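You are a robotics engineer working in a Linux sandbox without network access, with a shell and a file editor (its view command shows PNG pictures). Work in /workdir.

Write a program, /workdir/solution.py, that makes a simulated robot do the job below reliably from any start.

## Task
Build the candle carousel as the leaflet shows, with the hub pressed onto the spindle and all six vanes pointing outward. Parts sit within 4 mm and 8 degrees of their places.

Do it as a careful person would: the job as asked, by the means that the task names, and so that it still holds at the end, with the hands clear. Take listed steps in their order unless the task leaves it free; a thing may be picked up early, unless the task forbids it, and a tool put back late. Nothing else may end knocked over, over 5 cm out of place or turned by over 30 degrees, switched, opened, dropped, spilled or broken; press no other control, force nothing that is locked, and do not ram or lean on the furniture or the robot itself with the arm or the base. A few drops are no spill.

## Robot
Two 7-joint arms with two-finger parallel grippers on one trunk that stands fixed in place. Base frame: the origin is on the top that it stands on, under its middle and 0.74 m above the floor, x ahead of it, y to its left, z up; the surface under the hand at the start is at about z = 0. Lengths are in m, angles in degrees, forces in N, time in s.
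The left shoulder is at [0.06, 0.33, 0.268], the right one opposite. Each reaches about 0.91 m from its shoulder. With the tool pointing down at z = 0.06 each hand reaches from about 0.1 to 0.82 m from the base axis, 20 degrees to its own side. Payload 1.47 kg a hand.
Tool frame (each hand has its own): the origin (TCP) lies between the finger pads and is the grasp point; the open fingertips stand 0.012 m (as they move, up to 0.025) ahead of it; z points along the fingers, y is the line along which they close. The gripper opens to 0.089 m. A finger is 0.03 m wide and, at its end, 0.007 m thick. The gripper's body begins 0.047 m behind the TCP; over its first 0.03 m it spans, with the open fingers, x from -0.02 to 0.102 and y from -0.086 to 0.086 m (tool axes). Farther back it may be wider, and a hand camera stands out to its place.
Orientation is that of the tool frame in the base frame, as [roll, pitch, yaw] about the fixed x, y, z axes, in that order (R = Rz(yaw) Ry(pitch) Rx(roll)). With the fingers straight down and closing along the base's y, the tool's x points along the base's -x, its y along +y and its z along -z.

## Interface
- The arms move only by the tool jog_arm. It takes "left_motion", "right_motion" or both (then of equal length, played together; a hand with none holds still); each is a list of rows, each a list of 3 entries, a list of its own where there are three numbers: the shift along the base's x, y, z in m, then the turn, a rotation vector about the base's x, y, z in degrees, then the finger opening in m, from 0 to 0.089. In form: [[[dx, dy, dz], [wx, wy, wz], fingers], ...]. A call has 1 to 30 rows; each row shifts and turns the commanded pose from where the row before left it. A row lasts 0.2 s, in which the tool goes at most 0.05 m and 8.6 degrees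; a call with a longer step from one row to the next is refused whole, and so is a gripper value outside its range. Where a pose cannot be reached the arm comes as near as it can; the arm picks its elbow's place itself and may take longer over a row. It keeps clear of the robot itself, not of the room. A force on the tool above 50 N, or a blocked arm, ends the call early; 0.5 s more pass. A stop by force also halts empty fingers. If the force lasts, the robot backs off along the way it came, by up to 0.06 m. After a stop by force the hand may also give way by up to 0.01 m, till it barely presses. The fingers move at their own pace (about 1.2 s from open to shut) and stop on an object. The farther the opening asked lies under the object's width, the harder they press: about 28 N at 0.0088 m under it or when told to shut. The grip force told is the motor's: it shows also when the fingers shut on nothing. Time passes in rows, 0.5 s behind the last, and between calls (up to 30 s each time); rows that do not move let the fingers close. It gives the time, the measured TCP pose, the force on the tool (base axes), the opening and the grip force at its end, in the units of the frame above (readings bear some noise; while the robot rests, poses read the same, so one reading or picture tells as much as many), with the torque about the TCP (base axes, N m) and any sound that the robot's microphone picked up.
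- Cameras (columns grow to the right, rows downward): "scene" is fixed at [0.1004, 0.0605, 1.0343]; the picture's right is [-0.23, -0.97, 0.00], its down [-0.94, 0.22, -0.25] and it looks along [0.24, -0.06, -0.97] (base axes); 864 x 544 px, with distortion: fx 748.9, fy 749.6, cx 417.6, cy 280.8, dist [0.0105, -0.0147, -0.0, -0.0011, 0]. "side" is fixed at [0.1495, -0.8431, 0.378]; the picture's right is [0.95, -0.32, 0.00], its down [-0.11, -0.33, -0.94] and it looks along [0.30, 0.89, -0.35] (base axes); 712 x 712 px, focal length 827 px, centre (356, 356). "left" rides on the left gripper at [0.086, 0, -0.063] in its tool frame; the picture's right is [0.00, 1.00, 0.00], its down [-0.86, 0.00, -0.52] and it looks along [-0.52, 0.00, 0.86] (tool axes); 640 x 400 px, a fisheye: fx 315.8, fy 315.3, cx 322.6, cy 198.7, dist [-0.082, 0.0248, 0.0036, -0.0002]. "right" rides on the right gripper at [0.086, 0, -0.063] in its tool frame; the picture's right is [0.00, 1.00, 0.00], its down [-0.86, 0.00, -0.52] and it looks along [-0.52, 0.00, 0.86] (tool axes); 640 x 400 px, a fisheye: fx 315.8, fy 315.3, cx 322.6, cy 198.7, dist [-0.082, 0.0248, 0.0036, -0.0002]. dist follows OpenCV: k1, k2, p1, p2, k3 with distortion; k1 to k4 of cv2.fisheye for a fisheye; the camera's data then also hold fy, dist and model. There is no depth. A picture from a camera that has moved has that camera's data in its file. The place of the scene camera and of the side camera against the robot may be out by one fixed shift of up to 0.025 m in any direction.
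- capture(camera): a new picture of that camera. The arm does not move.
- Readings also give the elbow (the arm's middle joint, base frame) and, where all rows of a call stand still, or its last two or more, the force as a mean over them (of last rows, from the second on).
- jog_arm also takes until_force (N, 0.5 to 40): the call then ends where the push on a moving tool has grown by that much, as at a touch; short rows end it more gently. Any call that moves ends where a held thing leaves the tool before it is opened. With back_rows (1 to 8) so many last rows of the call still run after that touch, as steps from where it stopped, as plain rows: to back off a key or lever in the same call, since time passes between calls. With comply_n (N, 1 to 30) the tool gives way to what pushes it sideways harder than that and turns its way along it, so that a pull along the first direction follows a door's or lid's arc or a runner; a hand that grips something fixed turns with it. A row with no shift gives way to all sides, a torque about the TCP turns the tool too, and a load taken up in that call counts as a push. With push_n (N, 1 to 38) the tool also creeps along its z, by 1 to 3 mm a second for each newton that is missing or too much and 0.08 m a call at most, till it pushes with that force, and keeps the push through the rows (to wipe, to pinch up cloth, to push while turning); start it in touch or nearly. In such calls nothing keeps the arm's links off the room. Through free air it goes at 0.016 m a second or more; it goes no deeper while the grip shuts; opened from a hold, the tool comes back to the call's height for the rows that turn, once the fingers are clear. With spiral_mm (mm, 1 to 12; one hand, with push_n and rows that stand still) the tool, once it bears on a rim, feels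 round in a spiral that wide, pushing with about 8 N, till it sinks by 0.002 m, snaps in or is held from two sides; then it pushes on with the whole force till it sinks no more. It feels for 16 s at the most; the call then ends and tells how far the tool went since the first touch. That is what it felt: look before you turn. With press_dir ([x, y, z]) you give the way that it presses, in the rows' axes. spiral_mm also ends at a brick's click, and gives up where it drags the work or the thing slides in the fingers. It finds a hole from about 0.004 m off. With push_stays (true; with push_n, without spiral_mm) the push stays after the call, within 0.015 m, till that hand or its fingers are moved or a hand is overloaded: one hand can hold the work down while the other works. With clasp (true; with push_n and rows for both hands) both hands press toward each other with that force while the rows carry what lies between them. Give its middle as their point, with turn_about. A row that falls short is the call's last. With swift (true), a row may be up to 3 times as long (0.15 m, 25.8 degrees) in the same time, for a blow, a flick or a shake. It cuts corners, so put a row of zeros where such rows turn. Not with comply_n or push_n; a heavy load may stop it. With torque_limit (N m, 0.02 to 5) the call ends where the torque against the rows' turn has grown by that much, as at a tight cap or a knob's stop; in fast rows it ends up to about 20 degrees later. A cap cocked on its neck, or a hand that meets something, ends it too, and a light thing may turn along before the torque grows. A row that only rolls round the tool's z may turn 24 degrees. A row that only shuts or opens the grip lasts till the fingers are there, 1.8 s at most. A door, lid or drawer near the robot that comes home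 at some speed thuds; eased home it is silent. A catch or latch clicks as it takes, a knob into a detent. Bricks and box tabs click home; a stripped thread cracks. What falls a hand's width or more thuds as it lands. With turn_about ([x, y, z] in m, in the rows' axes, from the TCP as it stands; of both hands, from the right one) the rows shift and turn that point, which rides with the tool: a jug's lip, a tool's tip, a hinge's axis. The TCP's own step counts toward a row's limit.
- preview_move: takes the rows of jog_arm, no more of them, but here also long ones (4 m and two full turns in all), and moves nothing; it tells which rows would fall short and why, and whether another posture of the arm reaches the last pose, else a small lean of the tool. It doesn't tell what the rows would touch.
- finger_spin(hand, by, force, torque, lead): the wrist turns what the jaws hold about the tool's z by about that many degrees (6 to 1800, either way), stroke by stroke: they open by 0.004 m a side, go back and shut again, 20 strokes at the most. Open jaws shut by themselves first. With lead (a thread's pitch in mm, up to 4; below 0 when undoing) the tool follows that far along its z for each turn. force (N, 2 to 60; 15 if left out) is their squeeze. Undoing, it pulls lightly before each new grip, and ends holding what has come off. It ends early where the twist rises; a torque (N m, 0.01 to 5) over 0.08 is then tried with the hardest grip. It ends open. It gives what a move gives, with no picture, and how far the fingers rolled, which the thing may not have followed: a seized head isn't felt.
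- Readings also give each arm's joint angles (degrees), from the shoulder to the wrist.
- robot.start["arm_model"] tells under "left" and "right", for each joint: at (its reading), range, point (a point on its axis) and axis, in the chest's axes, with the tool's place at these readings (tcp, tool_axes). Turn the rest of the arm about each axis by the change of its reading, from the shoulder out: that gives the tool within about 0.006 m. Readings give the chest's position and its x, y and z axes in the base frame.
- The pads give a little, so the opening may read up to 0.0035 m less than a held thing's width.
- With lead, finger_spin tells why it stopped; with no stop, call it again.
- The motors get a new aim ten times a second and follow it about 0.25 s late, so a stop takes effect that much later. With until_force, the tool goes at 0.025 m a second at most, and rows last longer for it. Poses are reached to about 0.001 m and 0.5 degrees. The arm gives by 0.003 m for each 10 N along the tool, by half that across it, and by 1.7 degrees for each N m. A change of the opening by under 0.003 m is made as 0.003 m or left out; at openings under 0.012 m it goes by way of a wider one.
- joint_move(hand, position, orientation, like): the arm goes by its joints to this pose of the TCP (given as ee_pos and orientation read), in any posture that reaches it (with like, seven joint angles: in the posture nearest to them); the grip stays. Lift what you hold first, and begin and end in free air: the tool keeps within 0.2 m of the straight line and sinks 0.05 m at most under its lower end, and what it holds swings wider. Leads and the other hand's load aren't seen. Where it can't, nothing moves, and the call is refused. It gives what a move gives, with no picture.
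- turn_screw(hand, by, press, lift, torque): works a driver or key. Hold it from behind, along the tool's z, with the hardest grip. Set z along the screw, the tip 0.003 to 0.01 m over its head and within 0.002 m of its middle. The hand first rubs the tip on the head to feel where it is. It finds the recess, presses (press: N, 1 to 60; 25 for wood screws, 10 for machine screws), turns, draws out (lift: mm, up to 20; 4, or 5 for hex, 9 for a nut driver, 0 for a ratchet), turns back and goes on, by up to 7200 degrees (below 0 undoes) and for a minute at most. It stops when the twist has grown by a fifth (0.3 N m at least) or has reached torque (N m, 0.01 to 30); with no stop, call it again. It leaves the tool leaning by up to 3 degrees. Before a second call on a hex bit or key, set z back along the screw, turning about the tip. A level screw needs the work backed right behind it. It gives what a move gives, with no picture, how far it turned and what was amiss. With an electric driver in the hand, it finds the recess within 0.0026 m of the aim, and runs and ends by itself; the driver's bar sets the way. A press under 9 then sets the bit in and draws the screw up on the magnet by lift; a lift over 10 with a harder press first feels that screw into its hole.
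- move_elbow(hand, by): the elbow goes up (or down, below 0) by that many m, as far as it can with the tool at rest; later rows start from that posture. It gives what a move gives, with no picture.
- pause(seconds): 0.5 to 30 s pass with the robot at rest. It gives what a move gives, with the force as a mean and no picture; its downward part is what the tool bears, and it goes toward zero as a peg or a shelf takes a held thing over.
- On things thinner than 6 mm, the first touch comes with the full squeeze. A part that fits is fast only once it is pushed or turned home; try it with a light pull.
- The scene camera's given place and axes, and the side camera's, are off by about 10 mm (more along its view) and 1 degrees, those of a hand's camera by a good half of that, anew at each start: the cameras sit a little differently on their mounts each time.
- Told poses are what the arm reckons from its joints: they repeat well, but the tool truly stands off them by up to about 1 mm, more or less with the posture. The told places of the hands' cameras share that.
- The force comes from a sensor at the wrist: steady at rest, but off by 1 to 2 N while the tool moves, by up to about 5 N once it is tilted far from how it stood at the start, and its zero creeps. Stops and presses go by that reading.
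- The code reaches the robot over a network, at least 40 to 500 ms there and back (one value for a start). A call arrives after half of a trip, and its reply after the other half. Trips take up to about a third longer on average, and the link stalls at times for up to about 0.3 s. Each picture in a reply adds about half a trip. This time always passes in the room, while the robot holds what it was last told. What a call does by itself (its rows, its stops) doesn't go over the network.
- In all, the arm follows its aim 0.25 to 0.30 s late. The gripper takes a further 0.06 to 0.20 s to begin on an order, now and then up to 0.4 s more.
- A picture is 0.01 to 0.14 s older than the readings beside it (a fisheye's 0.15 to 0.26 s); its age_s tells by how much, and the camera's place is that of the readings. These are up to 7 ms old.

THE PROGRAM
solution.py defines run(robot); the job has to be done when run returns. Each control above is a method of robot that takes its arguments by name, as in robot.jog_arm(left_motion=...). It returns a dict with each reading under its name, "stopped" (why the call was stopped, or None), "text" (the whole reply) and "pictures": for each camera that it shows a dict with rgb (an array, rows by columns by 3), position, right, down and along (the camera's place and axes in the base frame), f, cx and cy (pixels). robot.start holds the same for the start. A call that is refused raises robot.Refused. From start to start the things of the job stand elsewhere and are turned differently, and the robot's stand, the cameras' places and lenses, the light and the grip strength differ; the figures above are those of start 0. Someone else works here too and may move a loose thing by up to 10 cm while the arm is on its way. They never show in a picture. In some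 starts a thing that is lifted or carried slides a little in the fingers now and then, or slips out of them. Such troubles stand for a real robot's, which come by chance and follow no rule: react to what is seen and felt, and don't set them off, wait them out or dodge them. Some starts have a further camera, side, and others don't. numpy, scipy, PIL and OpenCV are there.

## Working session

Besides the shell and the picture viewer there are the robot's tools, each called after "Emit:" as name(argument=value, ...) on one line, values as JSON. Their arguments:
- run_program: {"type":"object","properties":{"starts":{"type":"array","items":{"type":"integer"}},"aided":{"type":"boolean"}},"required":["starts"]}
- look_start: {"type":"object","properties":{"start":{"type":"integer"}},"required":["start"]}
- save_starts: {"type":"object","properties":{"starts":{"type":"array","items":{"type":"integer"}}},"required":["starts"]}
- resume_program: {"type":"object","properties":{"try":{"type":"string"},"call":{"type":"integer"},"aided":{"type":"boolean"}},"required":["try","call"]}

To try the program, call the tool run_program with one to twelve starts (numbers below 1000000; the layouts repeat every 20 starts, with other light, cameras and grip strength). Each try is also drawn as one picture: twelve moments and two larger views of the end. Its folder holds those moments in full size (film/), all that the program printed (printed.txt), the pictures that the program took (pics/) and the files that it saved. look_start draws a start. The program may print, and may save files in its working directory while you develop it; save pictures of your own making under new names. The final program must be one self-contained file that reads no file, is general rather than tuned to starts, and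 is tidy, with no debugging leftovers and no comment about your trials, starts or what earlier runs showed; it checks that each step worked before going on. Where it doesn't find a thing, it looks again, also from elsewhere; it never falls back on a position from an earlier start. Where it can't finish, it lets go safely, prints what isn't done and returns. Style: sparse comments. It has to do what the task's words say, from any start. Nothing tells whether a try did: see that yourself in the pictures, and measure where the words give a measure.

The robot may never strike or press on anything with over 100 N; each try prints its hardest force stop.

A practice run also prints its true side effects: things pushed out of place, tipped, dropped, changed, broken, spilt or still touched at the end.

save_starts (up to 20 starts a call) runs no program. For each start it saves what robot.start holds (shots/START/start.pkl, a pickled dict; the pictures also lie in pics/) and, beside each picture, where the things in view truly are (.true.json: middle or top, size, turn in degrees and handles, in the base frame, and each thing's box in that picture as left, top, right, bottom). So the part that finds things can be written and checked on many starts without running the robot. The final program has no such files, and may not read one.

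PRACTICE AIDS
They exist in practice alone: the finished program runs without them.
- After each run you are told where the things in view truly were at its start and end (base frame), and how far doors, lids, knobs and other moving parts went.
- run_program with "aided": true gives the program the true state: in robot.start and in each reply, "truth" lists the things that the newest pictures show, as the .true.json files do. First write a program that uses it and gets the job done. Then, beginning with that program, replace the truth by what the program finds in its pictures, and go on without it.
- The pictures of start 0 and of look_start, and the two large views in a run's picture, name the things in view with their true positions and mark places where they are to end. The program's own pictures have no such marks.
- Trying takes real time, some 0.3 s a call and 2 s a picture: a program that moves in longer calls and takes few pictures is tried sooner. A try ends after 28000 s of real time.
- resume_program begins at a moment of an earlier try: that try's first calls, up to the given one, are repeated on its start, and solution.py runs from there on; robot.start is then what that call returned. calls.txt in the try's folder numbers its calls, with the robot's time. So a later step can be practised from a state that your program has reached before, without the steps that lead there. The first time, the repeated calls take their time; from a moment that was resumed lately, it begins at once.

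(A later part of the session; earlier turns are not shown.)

```bash
cd /workdir; cat src/d_arm.py; cat src/e_world.py
```

```text
# ---------------------------------------------------------------- the arms

class Trouble(Exception):
    """A move or a step did not go as planned."""


class NoWay(Trouble):
    """A move was not begun, as the arm cannot make it."""


def split(T):
    """A tool's turn as its lean from straight down (a rotation vector) and its yaw."""
    tilt = swing(-Z, T[:3, 2])
    return tilt, heading(turn(-tilt) @ -T[:3, 0])


def tool_at(position, yaw, tilt=(0, 0, 0)):
    return frame(position, turn(tilt) @ turn(Z * yaw) @ DOWN)


def backed(T, distance):
    """A tool pose drawn back as steeply upward as the fingers allow around a part."""
    return frame(unit(Z - T[2, 1] * T[:3, 1]) * distance) @ T


def viewpoint(target, distance, yaw, slope):
    """The tool pose whose camera looks at a target along a heading, sloping so far from straight down."""
    axes = turn(Z * yaw) @ turn(Y * (22 - slope)) @ DOWN
    return frame(target - distance * turn(Z * yaw) @ turn(Y * -slope) @ -Z - axes @ MOUNT[:3, 3], axes)


class Arm:
    def __init__(self, robot, side):
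        self.robot, self.side, self.sign = robot, side, 1 if side == 'left' else -1
        self.shoulder = np.array([0.06, 0.33 * self.sign, 0.268])
        self.home = tool_at([0.39, 0.48 * self.sign, 0.36], 130 * self.sign)
        self.told_mount, self.fix, self.slack, self.calibrated = MOUNT, frame(), np.zeros(6), False
        self.load, self.grip, self.taken, self.heard = None, None, None, ''
        self.read(robot.start)
        self.opening, self.aim = min(self.gap, 89), self.reading

    def read(self, reply):
        axes = Rotation.from_euler('xyz', reply[self.side + '_orientation'], degrees=True).as_matrix()
        self.reading = frame(reply[self.side + '_ee_pos'], axes)
        self.gap = reply[self.side + '_finger_gap'] / MM
        self.force = np.array(reply[self.side + '_wrist_force'])
        self.joints = reply[self.side + '_joint angles']
        self.heard += str(reply.get('heard') or '')

    @property
    def pose(self):
        return shifted(self.reading, self.slack)

    def look(self):
        shot = Shot(self.robot.capture(camera=self.side)['pictures'][self.side], self.reading, self.gap)
        shot.correct(self.told_mount, self.fix)
        self.slack = offset(self.reading, shot.tool)
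        return shot

    def wrist(self, T):
        return apply(T, Z * -0.247) - self.shoulder

    def twist(self, T):
        """About how far the last joint is wound, from 0 to 360 degrees."""
        return self.sign * (split(T)[1] - heading(self.wrist(T))) % 360

    def strain(self, T):
        """Zero for an easy pose, one at the edge of the arm's reach."""
        reach = np.linalg.norm(self.wrist(T))
        return max(0, (0.30 - reach) / 0.07, (reach - 0.58) / 0.08, (abs(self.twist(T) - 180) - 120) / 46)

    def between(self, A, B, step=0.04):
        """Poses from A to B, with the hand turning the way that its last joint allows."""
        (tilt_a, yaw_a), (tilt_b, yaw_b) = split(A), split(B)
        yaw = wrap(yaw_b - yaw_a)
        if abs(yaw) > 25:
            yaw = self.sign * (self.twist(B) - self.twist(A)) + wrap(heading(self.wrist(B)) - heading(self.wrist(A)))
        count = int(np.ceil(max(apart(A, B) / step, np.hypot(yaw, np.linalg.norm(tilt_b - tilt_a)) / 8, 1)))
        return [tool_at(A[:3, 3] + s * (B[:3, 3] - A[:3, 3]), yaw_a + s * yaw, tilt_a + s * (tilt_b - tilt_a))
                for s in np.arange(1, count + 1) / count]

    def path(self, keys):
        return [T for A, B in zip(keys, keys[1:]) if np.abs(offset(A, B)).max() > 0.1 for T in self.between(A, B) + [B]]

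    def rows(self, poses):
        goals = [shifted(T, -self.slack) for T in poses]
        return [[(B[:3, 3] - A[:3, 3]).tolist(), turn_of(B[:3, :3] @ A[:3, :3].T).tolist(), float(self.opening * MM)]
                for A, B in zip([self.aim] + goals, goals)]

    def reaches(self, keys):
        """Whether the arm could go on from its present posture through these poses."""
        poses = self.path(keys) or keys
        rows = self.rows(poses[::-int(np.ceil(len(poses) / 30))][::-1])
        return 'fall short' not in self.robot.preview_move(**{self.side + '_motion': rows})['text']

    def play(self, poses, **options):
        """Goes through the poses; true if a force that was asked for ended the move."""
        rows = self.rows(poses)
        for first in range(0, len(rows), 30):
            reply = self.robot.jog_arm(**{self.side + '_motion': rows[first:first + 30]}, **options)
            self.read(reply)
            goal = shifted(poses[:first + 30][-1], -self.slack)
            miss = offset(goal, self.reading)
            if reply['stopped'] or 'out of reach' in reply['text'] and np.abs(miss).max() > 2:
                self.aim = self.reading
                if 'as much as was asked' in (reply['stopped'] or ''):
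                    return True
                raise Trouble(reply['stopped'] or f'the {self.side} arm fell short')
        # The arm rests a little off its aim each time, so only part of a small miss is corrected.
        share = 0 if options or np.linalg.norm(self.force) > 2.5 else 0.4 if np.abs(miss).max() < 1.8 else 1
        self.aim = shifted(goal, share * miss)
        return False

    @property
    def aimed(self):
        return shifted(self.aim, self.slack)

    def go(self, goal, step=0.04):
        self.play(self.between(self.aimed, goal, step) + [goal])

    def feel(self, goal, force, step=1.5 * MM):
        return self.play(self.between(self.aimed, goal, step), until_force=force)

    def open(self, opening):
        self.opening = opening
        self.play([self.aimed])

    def wait(self, seconds):
        self.read(self.robot.pause(seconds=seconds))

    def grips(self, kind):
        return max(0.35 * kind.width, kind.squeeze + 0.7) < self.gap < kind.width + 1.5

    def lift_elbow(self):
        if abs(self.joints[2]) > 35:
            self.read(self.robot.move_elbow(hand=self.side, by=0.3))


# ---------------------------------------------------------------- what is on the table

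TABLE, WIDE = ((0.09, -0.46), (0.53, 0.46)), ((0.03, -0.6), (0.62, 0.6))
# The trunk, the arms' columns and the far side of the table, where the leaflet stands.
KEEP_OUT = np.vstack([balls([[x, 0, z] for z in range(0, 700, 40) for x in (0, 15)], 58),
                      balls([[60, y, z] for z in range(0, 330, 50) for y in (-330, 330)], 75),
                      balls([[585 + z / 2, y, z] for z in range(0, 250, 40) for y in range(-200, 201, 40)], 45)])


class Thing:
    """A part, at a pose in the frame of the part that carries it or else in the base frame."""

    def __init__(self, kind):
        self.kind, self.local, self.rest = kind, frame(), frame()
        self.seat, self.lost, self.fallen = None, True, False

    @property
    def support(self):
        return self.seat and self.seat.support

    @property
    def known(self):
        return not self.lost and (not self.support or self.support.known)

    def lay(self, pose, seat=None, fallen=False):
        """Notes that the part rests at this pose, loose or on a seat."""
        self.seat, self.lost, self.fallen = seat, False, fallen
        self.put(pose)
        self.rest = self.local

    def lose(self):
        self.lay(self.pose)
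        self.lost = True

    @property
    def pose(self):
        return self.support.pose @ self.local if self.support else self.local

    def put(self, pose):
        self.local = inverse(self.support.pose) @ pose if self.support else pose

    def settled(self):
        """The pose at which the part would rest in its present place."""
        axes = turn(swing(self.local[:3, :3] @ self.rest[2, :3], Z)) @ self.local[:3, :3]
        local = frame([*self.local[:2, 3], self.rest[2, 3]], axes)
        return self.support.pose @ local if self.support else local

    def room(self, pose=None):
        T = self.pose if pose is None else pose
        return np.column_stack([apply(T, self.kind.room[:, :3]), self.kind.room[:, 3]])


def middle(kind, pose):
    return apply(pose, kind.trail[:, :3].mean(axis=0))


def gap_between(a, b):
    """The least distance between two sets of balls."""
    return float((np.linalg.norm(a[:, None, :3] - b[None, :, :3], axis=2) - a[:, 3:] - b[:, 3]).min())


def overlap(eye, a, b):
    """The share of the balls a that another ball lies before or behind, seen from the eye."""
    (ua, ra), (ub, rb) = ((unit(s[:, :3] - eye), s[:, 3] / np.linalg.norm(s[:, :3] - eye, axis=1)) for s in (a, b))
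    return float(np.mean((np.linalg.norm(ua[:, None] - ub, axis=2) < ra[:, None] + rb).any(axis=1)))


def clearance(tool, boxes, obstacles):
    """The least distance of the hand's boxes from a set of balls."""
    points = apply(inverse(tool), obstacles[:, :3])
    outside = np.maximum(boxes[:, None, 0] - points, points - boxes[:, None, 1]).clip(0)
    return float((np.linalg.norm(outside, axis=2) - obstacles[:, 3]).min())


def lowest(tool, boxes):
    """The height of the lowest corner of the hand's boxes."""
    return float((boxes * tool[2, :3]).min(axis=1).sum(axis=1).min() + tool[2, 3])


def set_down(thing, pinch):
    """The tool pose that lays a pinched part at the origin, turned as nearly as the table allows to its first
    fall, and by how many degrees it stays short of that."""
    fall = thing.kind.falls[0]
    tilt, yaw = split(fall @ pinch)
    for share in np.linspace(1, 0, 26):
        tool = tool_at(np.zeros(3), yaw, share * tilt)
        pose = tool @ inverse(pinch)
        part, hand = (thing.room(pose) @ [0, 0, 1, -1]).min(), lowest(tool, hand_boxes(thing.kind.opening))
        if part < hand + 7 * MM:
            break
    return frame([*-middle(thing.kind, pose)[:2], 1.5 * MM - min(part, hand)]) @ tool, np.linalg.norm(swing(pose[2, :3], fall[2, :3]))


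def match(kind, pose, shots, spread, others=(), reaches=(6, 4, 2.5, 2)):
    """Fits a standing part near a pose; the others' solids may hide it."""
    back = inverse(pose)
    fit = Fit([(shot, lambda x, shot=shot: shot.view @ shifted(pose, x), kind.outline,
                kind.solids + placed(shot.fingers + list(others), back)) for shot in shots], spread, reaches=reaches)
    fit.pose = shifted(pose, fit.x)
    return fit


def match_held(kind, grip, shot, others):
    """Fits a part between the fingers: where it was in the tool's frame, unless it has clearly slid from there."""
    view, down = shot.view @ shot.tool, -shot.tool[2, :3] * [1, 0, 1]
    pivot = frame(Z * (fingertip(shot.gap) - 5) * MM, turn(swing(Z, down)))

    def slid(x):
        return pivot @ nudge(x) @ inverse(pivot) @ grip

    def solids(x):
        return kind.solids + placed(shot.fingers + others, inverse(shot.tool @ slid(x)))

    def attempt(x, spread):
        fit = Fit([(shot, lambda x: view @ slid(x), kind.outline, solids(x))], spread, x)
        fit.pose = slid(fit.x)
        return fit

    best = firm = attempt(np.zeros(6), (0.6, 0.15, 0.6, 0.25, 0.4, 0.3))
    eye = inverse(view @ grip)[:3, 3]
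    rows = kind.outline(eye)
    rows = rows[~hidden(eye, rows[:, :3], solids(np.zeros(6)))]
    for side, pitch, least, share in kind.slides:
        slides = np.array([[x, 0, z, 0, a, 0] for x in side * np.arange(-2.6, 3, 1.3) for z in range(-16, 21, 2)
                           for a in pitch * np.arange(-2.4, 2.5, 0.4) if (side > 1 or abs(x) < 0.1) and a >= least], float)
        starts = [best.x, *slides[likeliest(shot, rows, [view @ slid(x) for x in slides], 3)]]
        fit = max((attempt(x, (side, 0.15, 8, 0.25, pitch, 0.3)) for x in starts),
                  key=lambda fit: (fit.x[4] > least, fit.merit()))
        if fit.x[4] > least and fit.count >= best.count and fit.faults <= best.faults - 2.5 - share * len(best.good):
            best = fit
    best.slid = best is not firm
    return best


def told_mount(shots):
    """Where the robot takes the camera to sit on the tool, apart from a steady offset of the arm's readings."""
    rows = np.vstack([np.hstack([shot.reading[:3, :3], np.eye(3)]) for shot in shots] + [0.3 * np.eye(6)[3:]])
    places = np.r_[np.concatenate([shot.told[:3, 3] - shot.reading[:3, 3] for shot in shots]), np.zeros(3)]
    axes = Rotation.from_matrix([shot.reading[:3, :3].T @ shot.told[:3, :3] for shot in shots]).mean().as_matrix()
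    return frame(np.linalg.lstsq(rows, places, rcond=None)[0][:3], axes)


def finger_view(shot):
    rows = finger_outline(shot.gap)
    return shot, lambda x: inverse(MOUNT @ nudge(x)) @ frame(np.array(x[-3:]) * MM + X * 0.4 * MM), lambda eye: rows, []


def fix_by_fingers(shot):
    """How the camera sits on its mount, roughly, from where it sees the fingers."""
    across, along = np.arange(-13.5, 13.6, 1.5), np.arange(-32, 33, 4)
    shifts = np.array([[x, y, z, 0, 0, 0, 0, 0, 0] for z in along for x in across for y in across])
    best = likeliest(shot, finger_outline(shot.gap), [frame(-x[:3] * MM) @ inverse(MOUNT) for x in shifts], 4)
    fits = [Fit([finger_view(shot)], [10, 10, 20, 0.3, 0.3, 0.3, 0, 0, 0], shifts[i], (4, 3, 2, 2)) for i in best]
    return max(fits, key=lambda fit: fit.count)


def fix_by_base(shots, base, rough):
    """How the camera sits on its mount, from the fingers and the carousel's base seen from several sides."""
    views = [(shot, lambda x, shot=shot: inverse(shot.tool @ MOUNT @ nudge(x)) @ shifted(base, x[6:12]), Base.outline,
              Base.solids + placed(shot.fingers, inverse(base))) for shot in shots]
    spread = [10, 10, 20, 0.7, 0.7, 0.7, 5, 5, 0.2, 0.05, 0.05, 3, 0.2, 0.05, 0.2]
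    return Fit(views + [finger_view(shot) for shot in shots], spread, np.r_[rough[:6], np.zeros(9)], (8, 6, 4, 2.5, 2, 2))
```

```bash
cd /workdir; sed -n 1,360p src/f_job.py
```

```text
# ---------------------------------------------------------------- moving about and looking

RACKS, TALLEST = 32 * MM, 255 * MM
COUNTS = {Base: 1, Spindle: 1, Vane: 6, Hub: 1, Bridge: 1, Taper: 4, Pillar: 2}
OVERVIEW = [(0.3, 0.0, 260, 15), (0.28, 0.2, 190, 22), (0.33, 0.3, 100, 25), (0.35, 0.25, 35, 22)]
FURTHER = [(0.48, 0.05, 310, 30), (0.16, 0.1, 200, 35), (0.2, 0.5, 140, 30), (0.45, 0.48, 75, 30)]
FALLEN = (3, 3, 1, 1.5, 1.5, 3)


class Seat:
    def __init__(self, kind, support, at, yaw=0):
        self.kind, self.support, self.place = kind, support, frame(np.array(at) * MM) @ spin(yaw)

    @property
    def pose(self):
        return self.support.pose @ self.place

    def nearest(self, pose):
        """The seated pose that is turned most like the given one."""
        yaw = heading((inverse(self.pose) @ pose)[:3, 0])
        return self.pose @ spin(yaw if self.kind.notch < 180 else yaw - wrap(yaw, self.kind.notch))

    def bears(self, pose):
        miss = offset(self.nearest(pose), pose)
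        return np.linalg.norm(miss[:3]) < 8 and miss[2] < 3 and np.linalg.norm(miss[3:]) < 7


class Bench:
    """The two arms and what is known of the parts on the table."""

    def __init__(self, robot):
        self.robot = robot
        self.arms = [Arm(robot, 'left'), Arm(robot, 'right')]
        self.things = [Thing(kind) for kind, count in COUNTS.items() for _ in range(count)]
        self.base, self.spindle, self.hub = (self.all(kind)[0] for kind in (Base, Spindle, Hub))
        self.failures, self.racks = [], []

    def all(self, kind):
        return [thing for thing in self.things if thing.kind is kind]

    def known(self, *without):
        return [thing for thing in self.things if thing.known and thing not in without]

    def lost(self, kind=None):
        return [thing for thing in self.things if thing.lost and kind in (None, thing.kind)]

    def obstacles(self, *without):
        return np.vstack([KEEP_OUT] + [thing.room() for thing in self.known(*without)])

    def around(self, thing):
        """What the hand has to miss when it takes a part."""
        return np.vstack([self.obstacles(thing)] + self.racks * thing.fallen)

    def solids(self, *without):
        return [solid for thing in self.known(*without) for solid in placed(thing.kind.solids, thing.pose)]

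    def cost(self, arm, tool, gap, obstacles):
        """How tight and how awkward a pose is, and whether one like it has failed before."""
        boxes = hand_boxes(gap)
        room = min(clearance(raised(tool, h), boxes, obstacles) for h in (0, 0.02, 0.04, 0.06))
        strain = max(arm.strain(tool), arm.strain(raised(tool, 0.06)))
        failed = sum(other is arm and np.abs(offset(T, tool)).max() < 25 for other, T in self.failures)
        tight = max(0, 1 - room / 0.025) ** 2 + 300 * max(0, 0.006 - room) + 3000 * max(0, -lowest(tool, boxes))
        return strain ** 2 + 5 * max(0, strain - 0.8) + tight + 0.6 * failed

    def route(self, arm, lead, goal, gap, load=None, grip=None):
        """Key poses of the lowest free way that the arm can follow, from the end of the lead to over the goal."""
        obstacles, boxes, start = self.obstacles(load), hand_boxes(gap), lead[-1]
        floor, previews = TALLEST if self.base.lost else RACKS, 0

        def room(T):
            least = min(clearance(T, boxes, obstacles), lowest(T, boxes) - floor)
            if load:
                held = load.room(T @ grip)
                least = min(least, gap_between(held, obstacles), (held[:, 2] - held[:, 3]).min() - floor)
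            return least

        for margin in (14 * MM, 6 * MM):
            for height in np.arange(min(start[2, 3], goal[2, 3]), 0.49, 0.015):
                A, B = (raised(T, max(0, height - T[2, 3])) for T in (start, goal))
                if min(room(A), room(B)) < margin:
                    continue
                middle = [0.36, (A[1, 3] + B[1, 3]) / 2, max(A[2, 3], B[2, 3])]
                for keys in ([A, B], [A, frame(A[:3, 3], B[:3, :3]), B], [A, frame(B[:3, 3], A[:3, :3]), B],
                             [A, frame(middle, A[:3, :3]), frame(middle, B[:3, :3]), B]):
                    ease = max(1.3, arm.strain(A), arm.strain(B)) + 0.01
                    if previews < 8 and all(room(T) > margin and arm.strain(T) < ease
                                            for P, Q in zip(keys, keys[1:]) for T in arm.between(P, Q, 0.012)):
                        previews += 1
                        if arm.reaches(lead + keys + [goal]):
                            return lead + keys
        raise NoWay(f'the {arm.side} arm has no free way')

    def travel(self, arm, goal, down=True):
        keys = self.route(arm, [arm.aimed], goal, max(arm.gap, arm.opening), arm.load, arm.grip)
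        arm.play(arm.path(keys + [goal] * down) or [arm.aimed])

    def park(self, arm):
        if apart(arm.pose, arm.home) > 0.02:
            self.travel(arm, arm.home)
        arm.lift_elbow()

    def use(self, arm):
        """Gets the other arm out of the way, and eases this one if its elbow has wandered far."""
        for other in self.arms:
            if other is not arm or abs(arm.joints[2]) > 75:
                self.park(other)

    def pictures(self, arm, choices):
        """A picture for each list of poses, from the first of them that the arm can reach."""
        shots = []
        for poses in choices:
            for T in poses:
                try:
                    self.travel(arm, T)
                except NoWay:
                    continue
                shots.append(arm.look())
                break
        if not shots:
            raise Trouble(f'the {arm.side} camera cannot be brought into place')
        return shots

    def overview(self, arm, places):
        self.use(arm)
        arm.opening = 89
        return self.pictures(arm, [[viewpoint(np.array([x, y * arm.sign, 0]), 0.42, yaw * arm.sign, slope)] for x, y, yaw, slope in places])

    def views(self, arm, target, distance, slope, headings):
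        """Pictures of a place, each taken along a heading or as near to it as is easy."""
        obstacles, choices = self.obstacles(), []
        for yaw in headings:
            ways = [(a, viewpoint(target, distance, yaw * arm.sign + a, slope)) for a in range(-60, 61, 15)]
            ways.sort(key=lambda way: self.cost(arm, way[1], arm.opening, obstacles) + (way[0] / 50) ** 2)
            choices.append([T for _, T in ways[:3]])
        return self.pictures(arm, sorted(choices, key=lambda poses: arm.twist(poses[0]), reverse=arm.twist(arm.pose) > 180))

    def calibrate(self, arm, shots):
        """Finds how the arm's camera sits on the hand, and corrects the pictures by it."""
        def adopt(x):
            arm.fix = nudge(x)
            for shot in shots:
                shot.correct(arm.told_mount, arm.fix)

        arm.told_mount = told_mount(shots)
        adopt(np.zeros(6))
        rough = max((fix_by_fingers(shot) for shot in shots[:2]), key=lambda fit: fit.count)
        dbg('fingers', rough, offset(MOUNT, arm.told_mount))  #dev
        adopt(rough.x)
        score, base = search(shots, Base.marks, Base.rests[0], Base.turns, *TABLE, count=1, cell=3 * MM)[0]
        if score < 0.35:
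            raise Trouble('the base is not in sight')
        close = []
        for yaw, slope, opening in ((20, 30, 89), (130, 12, 45), (240, 30, 24)):
            arm.opening = opening
            arm.go(viewpoint(base[:3, 3] + Z * 0.02, 0.22, yaw * arm.sign, slope), 0.045)
            close.append(arm.look())
        arm.opening = 89
        arm.go(raised(arm.pose, arm.home[2, 3] - arm.pose[2, 3]), 0.045)
        base = match(Base, base, close[:1], Base.spread, reaches=(10, 6, 4, 2)).pose
        fit = fix_by_base(close + shots[:1], base, rough.x)
        dbg('calibration', fit, score)  #dev
        if fit.score < 0.7:
            raise Trouble('the pictures of the base do not agree')
        adopt(fit.x)
        arm.calibrated = True

    def fit(self, thing, shots, spread=None):
        others = self.solids(thing, *(arm.load for arm in self.arms))
        others += [solid for arm in self.arms if arm.load for solid in placed(arm.load.kind.solids, arm.pose @ arm.grip)]
        if thing.seat:
            others += placed(thing.kind.plugs, thing.pose)
        elif thing.kind.rack and not thing.fallen:
            others.append(post((0, 30), (thing.kind.rack, 30), thing.pose[:2, 3] / MM))
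        shots = sorted(shots, key=lambda shot: apart(shot.pose, thing.pose))[:4]
        return match(thing.kind, thing.settled(), shots, spread or (FALLEN if thing.fallen else thing.kind.spread), others)

    def confirm(self, thing, shots, spread=None):
        """Measures a part anew, or notes that it is no longer where it was."""
        fit = self.fit(thing, shots, spread)
        dbg(thing.kind.name, fit, true_error(thing.kind, fit.pose))  #dev
        if fit.score < (0.3 if thing is self.base or thing.seat else 0.45):
            thing.lose()
        else:
            thing.put(fit.pose)
        return not thing.lost

    def recheck(self, thing, shots, spread=None):
        if not self.confirm(thing, shots, spread):
            raise Trouble(f'the {thing.kind.name} is not where it was')

    def survey(self, shots):
        """Searches the pictures for parts that stand on the table and, the first time, in their racks."""
        for kind in [kind for kind in COUNTS if self.lost(kind) and not (kind.rack and self.racks)]:
            found, probe = [], Thing(kind)
            for rest in kind.rests:
                for score, pose in search(shots, kind.marks, rest, kind.turns, *TABLE, COUNTS[kind] + 4, kind.cell * MM):
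                    probe.lay(pose)
                    if gap_between(probe.room(), self.obstacles()) > -8 * MM:
                        fit = self.fit(probe, shots)
                        found.append((fit.score + score, fit.score, pose, fit.pose))
            for total, score, rest, pose in sorted(found, key=lambda entry: -entry[0]):
                if score > 0.5 and total > 0.9 and self.lost(kind) and gap_between(probe.room(pose), self.obstacles()) > -6 * MM:
                    thing = self.lost(kind)[0]
                    if kind is Base and pose[:3, 0] @ thing.pose[:3, 0] < 0:
                        pose = pose @ spin(180)
                    thing.lay(rest)
                    thing.put(pose)
                    self.racks += [balls(circle(12, kind.rack - 12, pose[:2, 3] / MM, 6), 12)] * bool(kind.rack)
                    dbg(f'found {kind.name} {total:.2f} {score:.2f}', thing.pose, true_error(kind, pose))  #dev

    def make_out(self, kind, pose, shots):
        """The best match of a part that lies about at a pose, whichever side of it is up."""
        others = self.solids(self.base)
        fits = [match(kind, pose @ flip, shots, (6, 6, 6, 10, 10, 10), others, (10, 7, 4, 2.5)) for flip in kind.flips]
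        fits = [match(kind, fit.pose, shots, (4, 4, 4, 6, 6, 6), others) for fit in sorted(fits, key=Fit.merit)[-3:]]
        return max(fits, key=Fit.merit)

    def traces(self, kind, shots):
        """Matches of a part that may lie anyhow, best first."""
        light = np.vstack([KEEP_OUT] + [thing.room() for thing in self.known(self.base, *self.all(Bridge))])
        shots, found = [shot.without(light) for shot in shots], []
        starts = [entry for rest in kind.falls + kind.rests for entry in search(shots, kind.trail, rest, range(0, 360, 10), *WIDE, 6, 4 * MM)]
        for _, pose in sorted(starts, key=lambda entry: -entry[0])[:14]:
            near = sorted(shots, key=lambda shot: shot.remoteness(middle(kind, pose)))[:4]
            pose = climb(near, kind.trail, pose, (8, 7, 6, 5, 4, 3, 2, 1.5))
            if all(np.linalg.norm(middle(kind, pose) - middle(kind, fit.pose)) > 0.01 or fit.score < 0.6 for fit in found):
                found.append(self.make_out(kind, pose, near))
        return sorted((fit for fit in found if self.unclaimed(kind, fit.pose)), key=Fit.merit, reverse=True)

    def unclaimed(self, kind, pose):
        return all(np.linalg.norm(middle(kind, pose) - middle(kind, thing.pose)) > 8 * MM for thing in self.known() if thing.kind is kind)

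    def track(self, thing, shots):
        """Looks for a part that has fallen, and measures from nearby how it lies."""
        kind = thing.kind
        for fit in self.traces(kind, shots)[:2]:
            dbg(f'trace {kind.name}', fit, true_error(kind, fit.pose))  #dev
            if fit.score < 0.45:
                break
            target = middle(kind, fit.pose)
            arm = min(self.arms, key=lambda arm: abs(np.linalg.norm(target - arm.shoulder) - 0.45))
            self.use(arm)
            arm.opening = 89
            close = self.views(arm, target, 0.22, 25, (60, 180, 300)) + shots
            fit = self.make_out(kind, fit.pose, sorted(close, key=lambda shot: shot.remoteness(target))[:3])
            dbg(f'tracked {kind.name}', fit, true_error(kind, fit.pose))  #dev
            if fit.score > 0.53 and self.unclaimed(kind, fit.pose):
                roll = heading(-fit.pose[2, :3]) if kind.slants else 0
                return thing.lay(fit.pose @ spin(roll), fallen=True)


# ---------------------------------------------------------------- the job

ASIDE = [(0, 0), (0, 0), (1.2, 0), (-1.2, 0), (0, 1), (0, -1), (2.4, 0), (-2.4, 0), (0, 0)]
SIGHTING = {Bridge: (0.15, 0.15, 0.1, 0.02, 0.02, 0.1), Hub: (0.15, 0.15, 0.1, 0.02, 0.02, 0.1), Vane: (3, 3, 1, 0.7, 0.7, 8)}
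SEATED = {Pillar: (0.3, 0.3, 0.4, 2, 2, 0), Spindle: (0.3, 0.3, 0.4, 2, 2, 0), Taper: (0.5, 0.5, 2, 2, 2, 0),
          Bridge: (1, 1, 2, 1, 1, 1), Hub: (1, 1, 2, 1, 1, 6), Vane: (1, 1, 2, 3, 3, 3)}
MISHAPS = 20


def centred(grip, hold):
    """The pose that a part takes in the tool's frame once the fingers have squared it up."""
    x = offset(frame(), grip @ hold)
    return nudge(x * [1, 0, 1, 0, 1, 0]) @ inverse(hold)


class Job(Bench):
    def __init__(self, robot):
        super().__init__(robot)
        self.presses, self.snapped, self.places = 0, False, OVERVIEW
        self.seats = ([Seat(Pillar, self.base, (x, 0, 7)) for x in (-62, 62)]
                      + [Seat(Spindle, self.base, (0, 0, 6)), Seat(Bridge, self.base, (0, 0, 166))]
                      + [Seat(Taper, self.base, (*cup, 22)) for cup in Base.cups] + [Seat(Hub, self.base, (0, 0, 203))]
                      + [Seat(Vane, self.hub, level(a) * Hub.socket + Z * Hub.top, a) for a in range(0, 360, 60)])

    def occupant(self, seat):
        return next((thing for thing in self.things if thing.seat is seat), None)

    def empty(self):
        return [seat for seat in self.seats if not self.occupant(seat)]

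    def locked(self, thing):
        """Whether a part that was put on later holds this one in its place."""
        cover = {Pillar: Bridge, Spindle: Bridge, Bridge: Hub}.get(thing.kind)
        return bool(self.all(cover)[0].seat) if cover else thing is self.hub and self.snapped

    def due(self):
        """The empty seats of the leaflet's next step."""
        empty = self.empty()
        return [seat for seat in empty if seat.kind is empty[0].kind]

    # ------------------------------------------------------------ planning

    def options(self, thing, seat):
        """Ways to bring a part to a seat: cost, arm, hold in the part's frame, the part's turn on the seat."""
        kind, turns = thing.kind, np.arange(0, 360, thing.kind.notch)
        if kind is Hub:
            # The right hand cannot turn to point straight away from its shoulder, so that way goes between two sockets.
            turns = turns + heading(seat.pose[:3, 3] - self.arms[1].shoulder) + 30 - heading(seat.pose[:3, 0])
        obstacles, around = self.around(thing), self.obstacles(thing, seat.support, *[self.spindle] * (kind is Hub))
        for arm in self.arms:
            for rank, hold in enumerate(kind.holds + kind.slants * thing.fallen):
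                picks = [(self.cost(arm, tool, kind.opening, obstacles) + 0.4 * overlap((tool @ MOUNT)[:3, 3], thing.room(), obstacles),
                          arm.twist(tool), a) for a in range(0, 360, kind.symmetry) for tool in [thing.pose @ spin(a) @ hold]]
                places = [(self.cost(arm, tool, kind.opening, around), arm.twist(tool), b)
                          for b in turns for tool in [seat.pose @ spin(b) @ hold]]
                cost, a, b = min((first + second + abs(before - after) / 1500, a, b)
                                 for first, before, a in picks for second, after, b in places)
                yield cost + 0.15 * rank + 0.15 * (apart(arm.pose, arm.home) < 0.02), thing, seat, arm, spin(a) @ hold, spin(b - a)

    def choose(self, seats):
        kind, support = seats[0].kind, seats[0].support
        free = [thing for thing in self.known() if thing.kind is kind and not thing.seat]
        if not free:
            raise Trouble(f'a {kind.name} is missing')
        free = sorted((thing for thing in free if thing.fallen), key=lambda thing: -middle(kind, thing.pose)[2])[:1] or free
        pairs = [(0, thing, seat) for thing in free for seat in seats]
        if kind is Vane:
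            # The wheel will overhang the nearest vanes, so they go first, to another side. A one-sided wheel tips the frame.
            stock = frame(np.mean([thing.pose[:3, 3] for thing in free], axis=0))
            free = sorted(free, key=lambda thing: apart(thing.pose, support.pose))[:2]
            seats = sorted(seats, key=lambda seat: apart(seat.pose, stock))
            weight = -sum(seat.place[:3, 0] for seat in seats)
            pairs = [(1.5 * i + 1.0 * (j < 2 and len(seats) > 4) + 4 * max(0, np.linalg.norm(weight + seat.place[:3, 0]) - 1), thing, seat)
                     for i, thing in enumerate(free) for j, seat in enumerate(seats)]
        return min(((cost + extra, *rest) for extra, thing, seat in pairs for cost, *rest in self.options(thing, seat)),
                   key=lambda option: option[0])

    def rehearse(self, arm, thing, hold, place):
        """Whether the arm can follow the whole way from taking a part to letting it go."""
        pick = thing.pose @ hold
        self.use(arm)
        try:
            lead = self.route(arm, [arm.aimed], pick, thing.kind.opening) + [pick]
            self.route(arm, lead, place, thing.kind.width, thing, inverse(hold))
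            return True
        except NoWay:
            self.failures += [(arm, pick), (arm, place)]
            return False

    def plan(self, seats):
        """The best way of the next step. A fallen part that no hold suits is laid out anew instead."""
        for _ in range(6):
            cost, thing, seat, arm, hold, turned = self.choose(seats)
            dbg(f'plan {thing.kind.name} {arm.side} cost {cost:.2f}', thing.pose @ hold, seat.pose @ turned @ hold)  #dev
            if cost > 8 or thing.fallen and self.cost(arm, thing.pose @ hold, thing.kind.opening, self.around(thing)) > 3:
                break
            if self.rehearse(arm, thing, hold, seat.pose @ turned @ hold):
                return thing, seat, arm, hold, turned
        if thing.fallen:
            self.lay_out(thing)
        raise Trouble(f'no hand could bring the {thing.kind.name} to its place as it lay')

    def layouts(self, thing):
        """Ways to lay a part on a free spot so that a hold suits it: cost, arm, pinch, the tool's pose there."""
        kind, obstacles = thing.kind, self.around(thing)
        picks = [(self.cost(arm, thing.pose @ pinch, kind.opening, obstacles) + short / 30, arm, pinch, tool)
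```

```bash
cd /workdir; sed -n 361,710p src/f_job.py
```

```text
                 for pinch in kind.pinches if clearance(pinch, hand_boxes(kind.opening)[3:], kind.room) > 0
                 for tool, short in [set_down(thing, pinch)] for arm in self.arms]
        spots = [np.array([x, y, 0, 0]) for x in np.arange(0.16, 0.49, 0.04) for y in np.arange(-0.44, 0.45, 0.04)]
        later = kind.falls[0] @ (kind.slants or kind.holds)[0]
        for first, arm, pinch, tool in sorted(picks, key=lambda pick: pick[0])[:4]:
            spots.sort(key=lambda spot: 0.3 * abs(np.linalg.norm(spot[:3] - arm.shoulder) - 0.45) - min(gap_between(spot[None], obstacles), 0.11))
            for T in (frame(spot[:3]) @ spin(a) for spot in spots[:10] for a in range(0, 360, 30)):
                pose = T @ tool @ inverse(pinch)
                again = frame(pose[:3, 3] * [1, 1, 0]) @ frame(axes=T[:3, :3]) @ later
                cost = (first + self.cost(arm, T @ tool, kind.opening, obstacles) + 100 * max(0, 0.03 - gap_between(thing.room(pose), obstacles))
                        + min(self.cost(other, again, kind.opening, obstacles) for other in self.arms))
                yield cost, arm, pinch, T @ tool

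    # ------------------------------------------------------------ handling

    def grasp(self, arm, thing, hold):
        kind = thing.kind
        arm.opening, over = kind.opening, backed(thing.pose @ hold, 0.055)
        # A first look from one side gives the depth that the look along the fingers cannot.
        obstacles = self.around(thing)
        sides = [(a, frame(over[:3, 3], turn(Z * a) @ over[:3, :3])) for a in range(-56, 57, 14) if 0 < arm.twist(over) + arm.sign * a < 360]
        self.travel(arm, min(sides, key=lambda side: self.cost(arm, side[1], kind.opening, obstacles) - abs(side[0]) / 50)[1])
        first = arm.look()
        self.recheck(thing, [first])
        arm.go(backed(thing.pose @ hold, 0.04))
        if arm.feel(thing.pose @ hold, 8, 5 * MM):
            arm.go(backed(arm.aimed, 0.04), 0.01)
            raise Trouble(f'the fingers met something on their way to the {kind.name}')
        self.recheck(thing, [first, arm.look()])
        if apart(arm.pose, thing.pose @ hold) > 1.5 * MM:
            arm.go(thing.pose @ hold)
        arm.open(kind.squeeze)
        if not arm.grips(kind):
            raise Trouble(f'the fingers missed the {kind.name}')

    def take(self, arm, thing, hold):
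        self.grasp(arm, thing, hold)
        arm.load = thing
        arm.grip = arm.taken = centred(inverse(arm.pose) @ thing.pose, hold)
        arm.go(raised(arm.aimed, 0.03), 0.01)

    def sight(self, arm, seat=None):
        """Measures the held part and what it goes onto in one picture."""
        kind, shot = arm.load.kind, arm.look()
        fit = match_held(kind, arm.taken, shot, self.solids(arm.load))
        dbg(('slid ' if fit.slid else 'held ') + kind.name, fit, true_error(kind, shot.tool @ fit.pose))  #dev
        if not arm.grips(kind):
            raise Trouble(f'the {kind.name} has left the fingers')
        arm.grip = fit.pose
        if fit.slid:
            arm.taken = fit.pose
        if seat:
            self.recheck(seat.support, [shot], SIGHTING.get(kind))

    def insert(self, arm, seat, goal, rim, floor=0):
        """Lowers the held part past a rim to a floor, both in mm over its seat, and tries a little aside after a miss."""
        kind = arm.load.kind
        force, clear = 4 if kind is Taper or floor else 10, True

        def height():
            return (arm.pose[2, 3] - goal()[2, 3]) / MM

        for along, across in ASIDE:
            yaw = split(goal())[1]
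            aim = frame((level(yaw) * along + level(yaw + 90) * across) * MM) @ goal()
            if clear:
                for over in (5, 2):
                    arm.go(raised(aim, (rim + over) * MM))
            else:
                aim = raised(arm.aimed, -height() * MM)
            arm.feel(raised(aim, (floor or -kind.slack) * MM), force * (1 if clear else 1.5))
            dbg(f'inserted {kind.name} {along} {across}', offset(goal(), arm.pose), arm.force, true_error(kind, arm.pose @ arm.grip))  #dev
            if height() > floor + 3:
                self.sight(arm, seat)
            if height() < floor + (2 if clear else 3):
                return True
            clear = not clear or height() > rim - 4
            if clear:
                arm.go(raised(arm.aimed, max(2, rim + 3 - height()) * MM), 0.01)
        return False

    def approach(self, arm, seat, goal):
        """Brings the held part over its goal, which shifts with what the pictures show."""
        hover = (arm.load.kind.depth + 18) * MM
        self.travel(arm, raised(goal(), hover), down=False)
        for _ in range(4):
            self.sight(arm, seat)
            over = raised(goal(), arm.pose[2, 3] - goal()[2, 3])
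            if apart(arm.pose, over) < 5 * MM and apart(over, goal()) < hover + 0.04:
                break
            arm.play(arm.between(arm.aimed, over) + [over] + arm.between(over, raised(goal(), hover), 0.02))

    def bring(self, arm, seat, turned):
        kind = seat.kind

        def goal():
            return seat.pose @ turned @ inverse(arm.grip)

        def on_spindle():
            return frame((apply(self.spindle.pose, Z * 0.22) - apply(self.base.pose, Z * 0.226)) * [1, 1, 0]) @ goal()

        self.approach(arm, seat, goal)
        stages = {Bridge: [(on_spindle, kind.depth, 45), (goal, 18)], Hub: [(on_spindle, kind.depth)]}.get(kind, [(goal, kind.depth)])
        if not all(self.insert(arm, seat, *stage) for stage in stages):
            raise Trouble(f'the {kind.name} did not go in')

    def release(self, arm):
        opening, arm.load = arm.load.kind.opening, None
        arm.open(opening)
        arm.go(raised(arm.aimed, 0.055), 0.015)

    def put_back(self, arm):
        thing = arm.load

        def goal():
            return thing.settled() @ inverse(arm.grip)

        self.approach(arm, None, goal)
        if not self.insert(arm, None, goal, 5 if thing.kind in (Bridge, Hub) else 24):
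            arm.feel(goal(), 3)
        self.release(arm)

    def lay_out(self, thing):
        for _ in range(4):
            cost, arm, pinch, place = min(self.layouts(thing), key=lambda way: way[0])
            dbg(f'lay out {thing.kind.name} {arm.side} cost {cost:.2f}', thing.pose @ pinch, place, place @ inverse(pinch))  #dev
            if cost < 14 and self.rehearse(arm, thing, pinch, place):
                break
        else:
            return
        self.failures.append((arm, thing.pose @ pinch))
        self.take(arm, thing, pinch)
        self.travel(arm, raised(place, 0.03))
        arm.feel(place, 4, 3 * MM)
        arm.load, thing.lost = None, True
        arm.open(thing.kind.opening)
        arm.go(arm.aimed @ frame(Z * -0.04), 0.008)

    def sits(self, thing, shots, least):
        fit = self.fit(thing, shots, SEATED[thing.kind])
        dbg(f'seated {thing.kind.name}', fit, offset(thing.seat.nearest(fit.pose), fit.pose), true_error(thing.kind, fit.pose))  #dev
        if fit.score < least or not thing.seat.bears(fit.pose):
            return False
        if thing.kind in (Pillar, Spindle, Hub):
            thing.put(fit.pose)
        return True

    def check_seated(self, thing, shots, least=0.5):
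        if not self.sits(thing, shots, least):
            raise Trouble(f'the {thing.kind.name} does not seem to sit right')

    def mount(self, seats):
        """Takes a part and puts it on one of the seats."""
        thing, seat, arm, hold, turned = self.plan(seats)
        kind, tried = thing.kind, thing.pose @ hold
        if kind in (Bridge, Hub):
            self.inspect(arm)
        try:
            self.take(arm, thing, hold)
            tried, arm.heard = seat.pose @ turned @ hold, ''
            self.bring(arm, seat, turned)
        except Trouble:
            self.failures.append((arm, tried))
            raise
        pose = arm.pose @ arm.grip
        thing.lay(seat.nearest(pose), seat)
        if kind is Hub:
            thing.put(pose)
            self.snapped = 'snap' in arm.heard
        self.release(arm)
        self.check_seated(thing, [arm.look()])

    def inspect(self, arm):
        """Measures the base and the tall parts that stand in it."""
        arm.opening = 70
        shots = self.views(arm, apply(self.base.pose, Z * 0.19), 0.18, 42, (100, 190))
        self.recheck(self.base, shots)
        for thing in self.known():
            if thing.seat and thing.kind in (Pillar, Spindle):
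                thing.local = thing.rest
                self.check_seated(thing, shots, 0.33)

    def press(self):
        """Pushes the hub home by its cap, and keeps the tool on the spindle's axis while the arm gives."""
        def tool(yaw):
            return tool_at(apply(self.hub.pose, Z * (Hub.top + fingertip(17) + 2) * MM), yaw)

        obstacles = self.obstacles(self.hub, self.spindle)
        arm, yaw = min(((arm, split(arm.pose)[1] + a) for arm in self.arms for a in range(0, 360, 30)),
                       key=lambda way: self.cost(way[0], tool(way[1]), 36, obstacles) + np.linalg.norm(offset(way[0].pose, tool(way[1]))) / 200)
        self.use(arm)
        arm.opening, arm.heard = 36, ''
        self.travel(arm, raised(tool(yaw), 0.025))
        self.check_seated(self.hub, [arm.look()])
        arm.feel(tool(yaw), 4, 3 * MM)
        arm.open(0)
        start, axis = arm.aimed, arm.pose[:3, 3]
        self.presses += 1
        for _ in range(22):
            self.snapped = 'snap' in arm.heard
            if self.snapped or arm.force[2] > 42:
                break
            arm.play([frame((axis - arm.pose[:3, 3]) * [1, 1, 0] - Z * 2 * MM) @ arm.aimed])
            dbg('press', true_error(Hub, self.hub.pose))  #dev
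        arm.go(start, 4 * MM)
        arm.open(36)
        arm.go(raised(arm.aimed, 0.035), 0.015)
        self.check_seated(self.hub, [arm.look()])
        self.hub.rest = self.hub.local

    # ------------------------------------------------------------ the whole job

    def free_hands(self):
        for arm in self.arms:
            if arm.load:
                arm.wait(2)
                if arm.grips(arm.load.kind):
                    self.put_back(arm)
                else:
                    arm.load.lost, arm.load = True, None
            if arm.opening < 20:
                arm.open(arm.gap + 16)
            if arm.pose[2, 3] < 0.33:
                arm.go(raised(arm.aimed, arm.home[2, 3] - arm.pose[2, 3]), 0.02)

    def review(self):
        """Looks at the carousel from all round, notes which seats hold their parts, and returns the pictures."""
        shots = []
        for arm in sorted(self.arms, key=lambda arm: apart(arm.pose, arm.home), reverse=True):
            self.use(arm)
            arm.opening = 89
            shots += self.views(arm, apply(self.base.pose, Z * 0.13), 0.29, 42, (45, 225))
        self.recheck(self.base, shots)
        for seat in self.seats:
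            if seat.kind is Hub and (self.hub.seat or self.hub.lost):
                self.find_wheel(seat, shots)
            thing = self.occupant(seat) or next(iter(self.lost(seat.kind)), None)
            if thing and (seat.support is self.base or seat.support.seat):
                least = 0.33 if thing.seat else 0.45
                if not thing.seat:
                    thing.lay(seat.pose, seat)
                if not self.sits(thing, shots, least) and not self.locked(thing):
                    thing.lose()
        return shots

    def sway(self):
        """How far the pillars' lean carries the hub off the base's axis."""
        tops = [apply(thing.pose, Z * 0.215) - apply(thing.seat.pose, Z * 0.215) for thing in self.all(Pillar) if thing.seat]
        return sum(tops, np.zeros(3)) / 2 * [1, 1, 0]

    def find_wheel(self, seat, shots):
        """Finds how far the hub has turned, and leaves open which of its sockets hold the vanes."""
        poses = [frame(self.sway()) @ seat.nearest(self.hub.pose) @ spin(a) for a in range(-30, 30, 2)]
        scores = resemblance(shots, Hub.marks, poses)
        for socket in self.seats[-6:]:
            scores += np.maximum(resemblance(shots, Vane.marks, [T @ socket.place for T in poses]) - 0.3, 0)
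            if self.occupant(socket):
                self.occupant(socket).lose()
        dbg('wheel', np.argmax(scores) * 2 - 30, self.sway() / MM, scores)  #dev
        self.hub.lay(poses[np.argmax(scores)], seat)

    def straighten(self):
        """Brings the frame upright by one of the vanes."""
        thing, arm, hold = min(((thing, arm, hold) for thing in self.all(Vane) for arm in self.arms for hold in Vane.holds),
                               key=lambda way: self.cost(way[1], way[0].pose @ way[2], Vane.opening, self.obstacles(way[0], self.hub)))
        self.use(arm)
        self.grasp(arm, thing, hold)
        arm.go(frame(-self.sway()) @ arm.aimed, 1.5 * MM)
        arm.open(Vane.opening)
        arm.go(raised(arm.aimed, 0.055), 0.015)

    def take_stock(self):
        """Looks the table over from both sides and finds the parts that are not where they were."""
        shots = []
        for arm in sorted(self.arms, key=lambda arm: apart(arm.pose, arm.home), reverse=True):
            seen = self.overview(arm, self.places)
            if not arm.calibrated:
                self.calibrate(arm, seen)
            shots += seen
        for thing in self.known():
            if not thing.seat:
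                self.confirm(thing, shots)
        self.survey(shots)
        if self.base.known and (self.lost() or len(self.empty()) < len(self.seats)):
            shots += self.review()
        for thing in self.lost() * self.base.known:
            self.track(thing, shots)
        self.places = OVERVIEW + FURTHER * bool(self.lost())
        if self.lost():
            raise Trouble(f'a {self.lost()[0].kind.name} is not in sight')

    def step(self):
        """Does what is next; true once the carousel is seen to be whole."""
        if self.hub.seat and not self.snapped and self.presses < 3:
            self.press()
        elif self.due():
            if self.due()[0].kind is Hub:
                self.review()
            self.mount(self.due())
        else:
            self.review()
            if self.lost():
                raise Trouble(f'a {self.lost()[0].kind.name} is not on its seat')
            if np.linalg.norm(self.sway()) > 2.8 * MM:
                self.straighten()
                raise Trouble('the frame was leaning')
            return True
        checkpoint(self)  #dev
        return False

    def build(self):
        unsure = True
        unsure = not RESUME  #dev
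        for mishaps in range(MISHAPS):
            try:
                if unsure:
                    self.free_hands()
                    self.take_stock()
                    checkpoint(self)  #dev
                while not self.step():
                    pass
                return True
            except (Trouble, self.robot.Refused) as trouble:
                print(f'Setback: {trouble}')
                unsure = True
                halt(mishaps + 1)  #dev
        return False

    def withdraw(self):
        """Puts down what the hands hold and takes them clear, as far as that can be done."""
        for action in (self.free_hands, self.free_hands, *(lambda arm=arm: self.park(arm) for arm in self.arms)):
            try:
                action()
            except (Trouble, self.robot.Refused) as trouble:
                print(f'Setback: {trouble}')


def run(robot):
    job = Job(robot)
    RESUME and restore(job, RESUME)  #dev
    whole = job.build()
    job.withdraw()
    undone = [f'a {seat.kind.name} is not in its place' for seat in job.empty()]
    undone += ['the hub was not heard to snap home'] * (not job.snapped) + ['the last check was not passed'] * (not whole)
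    print('Not done: ' + '; '.join(undone) if undone else 'The carousel is built.')
```

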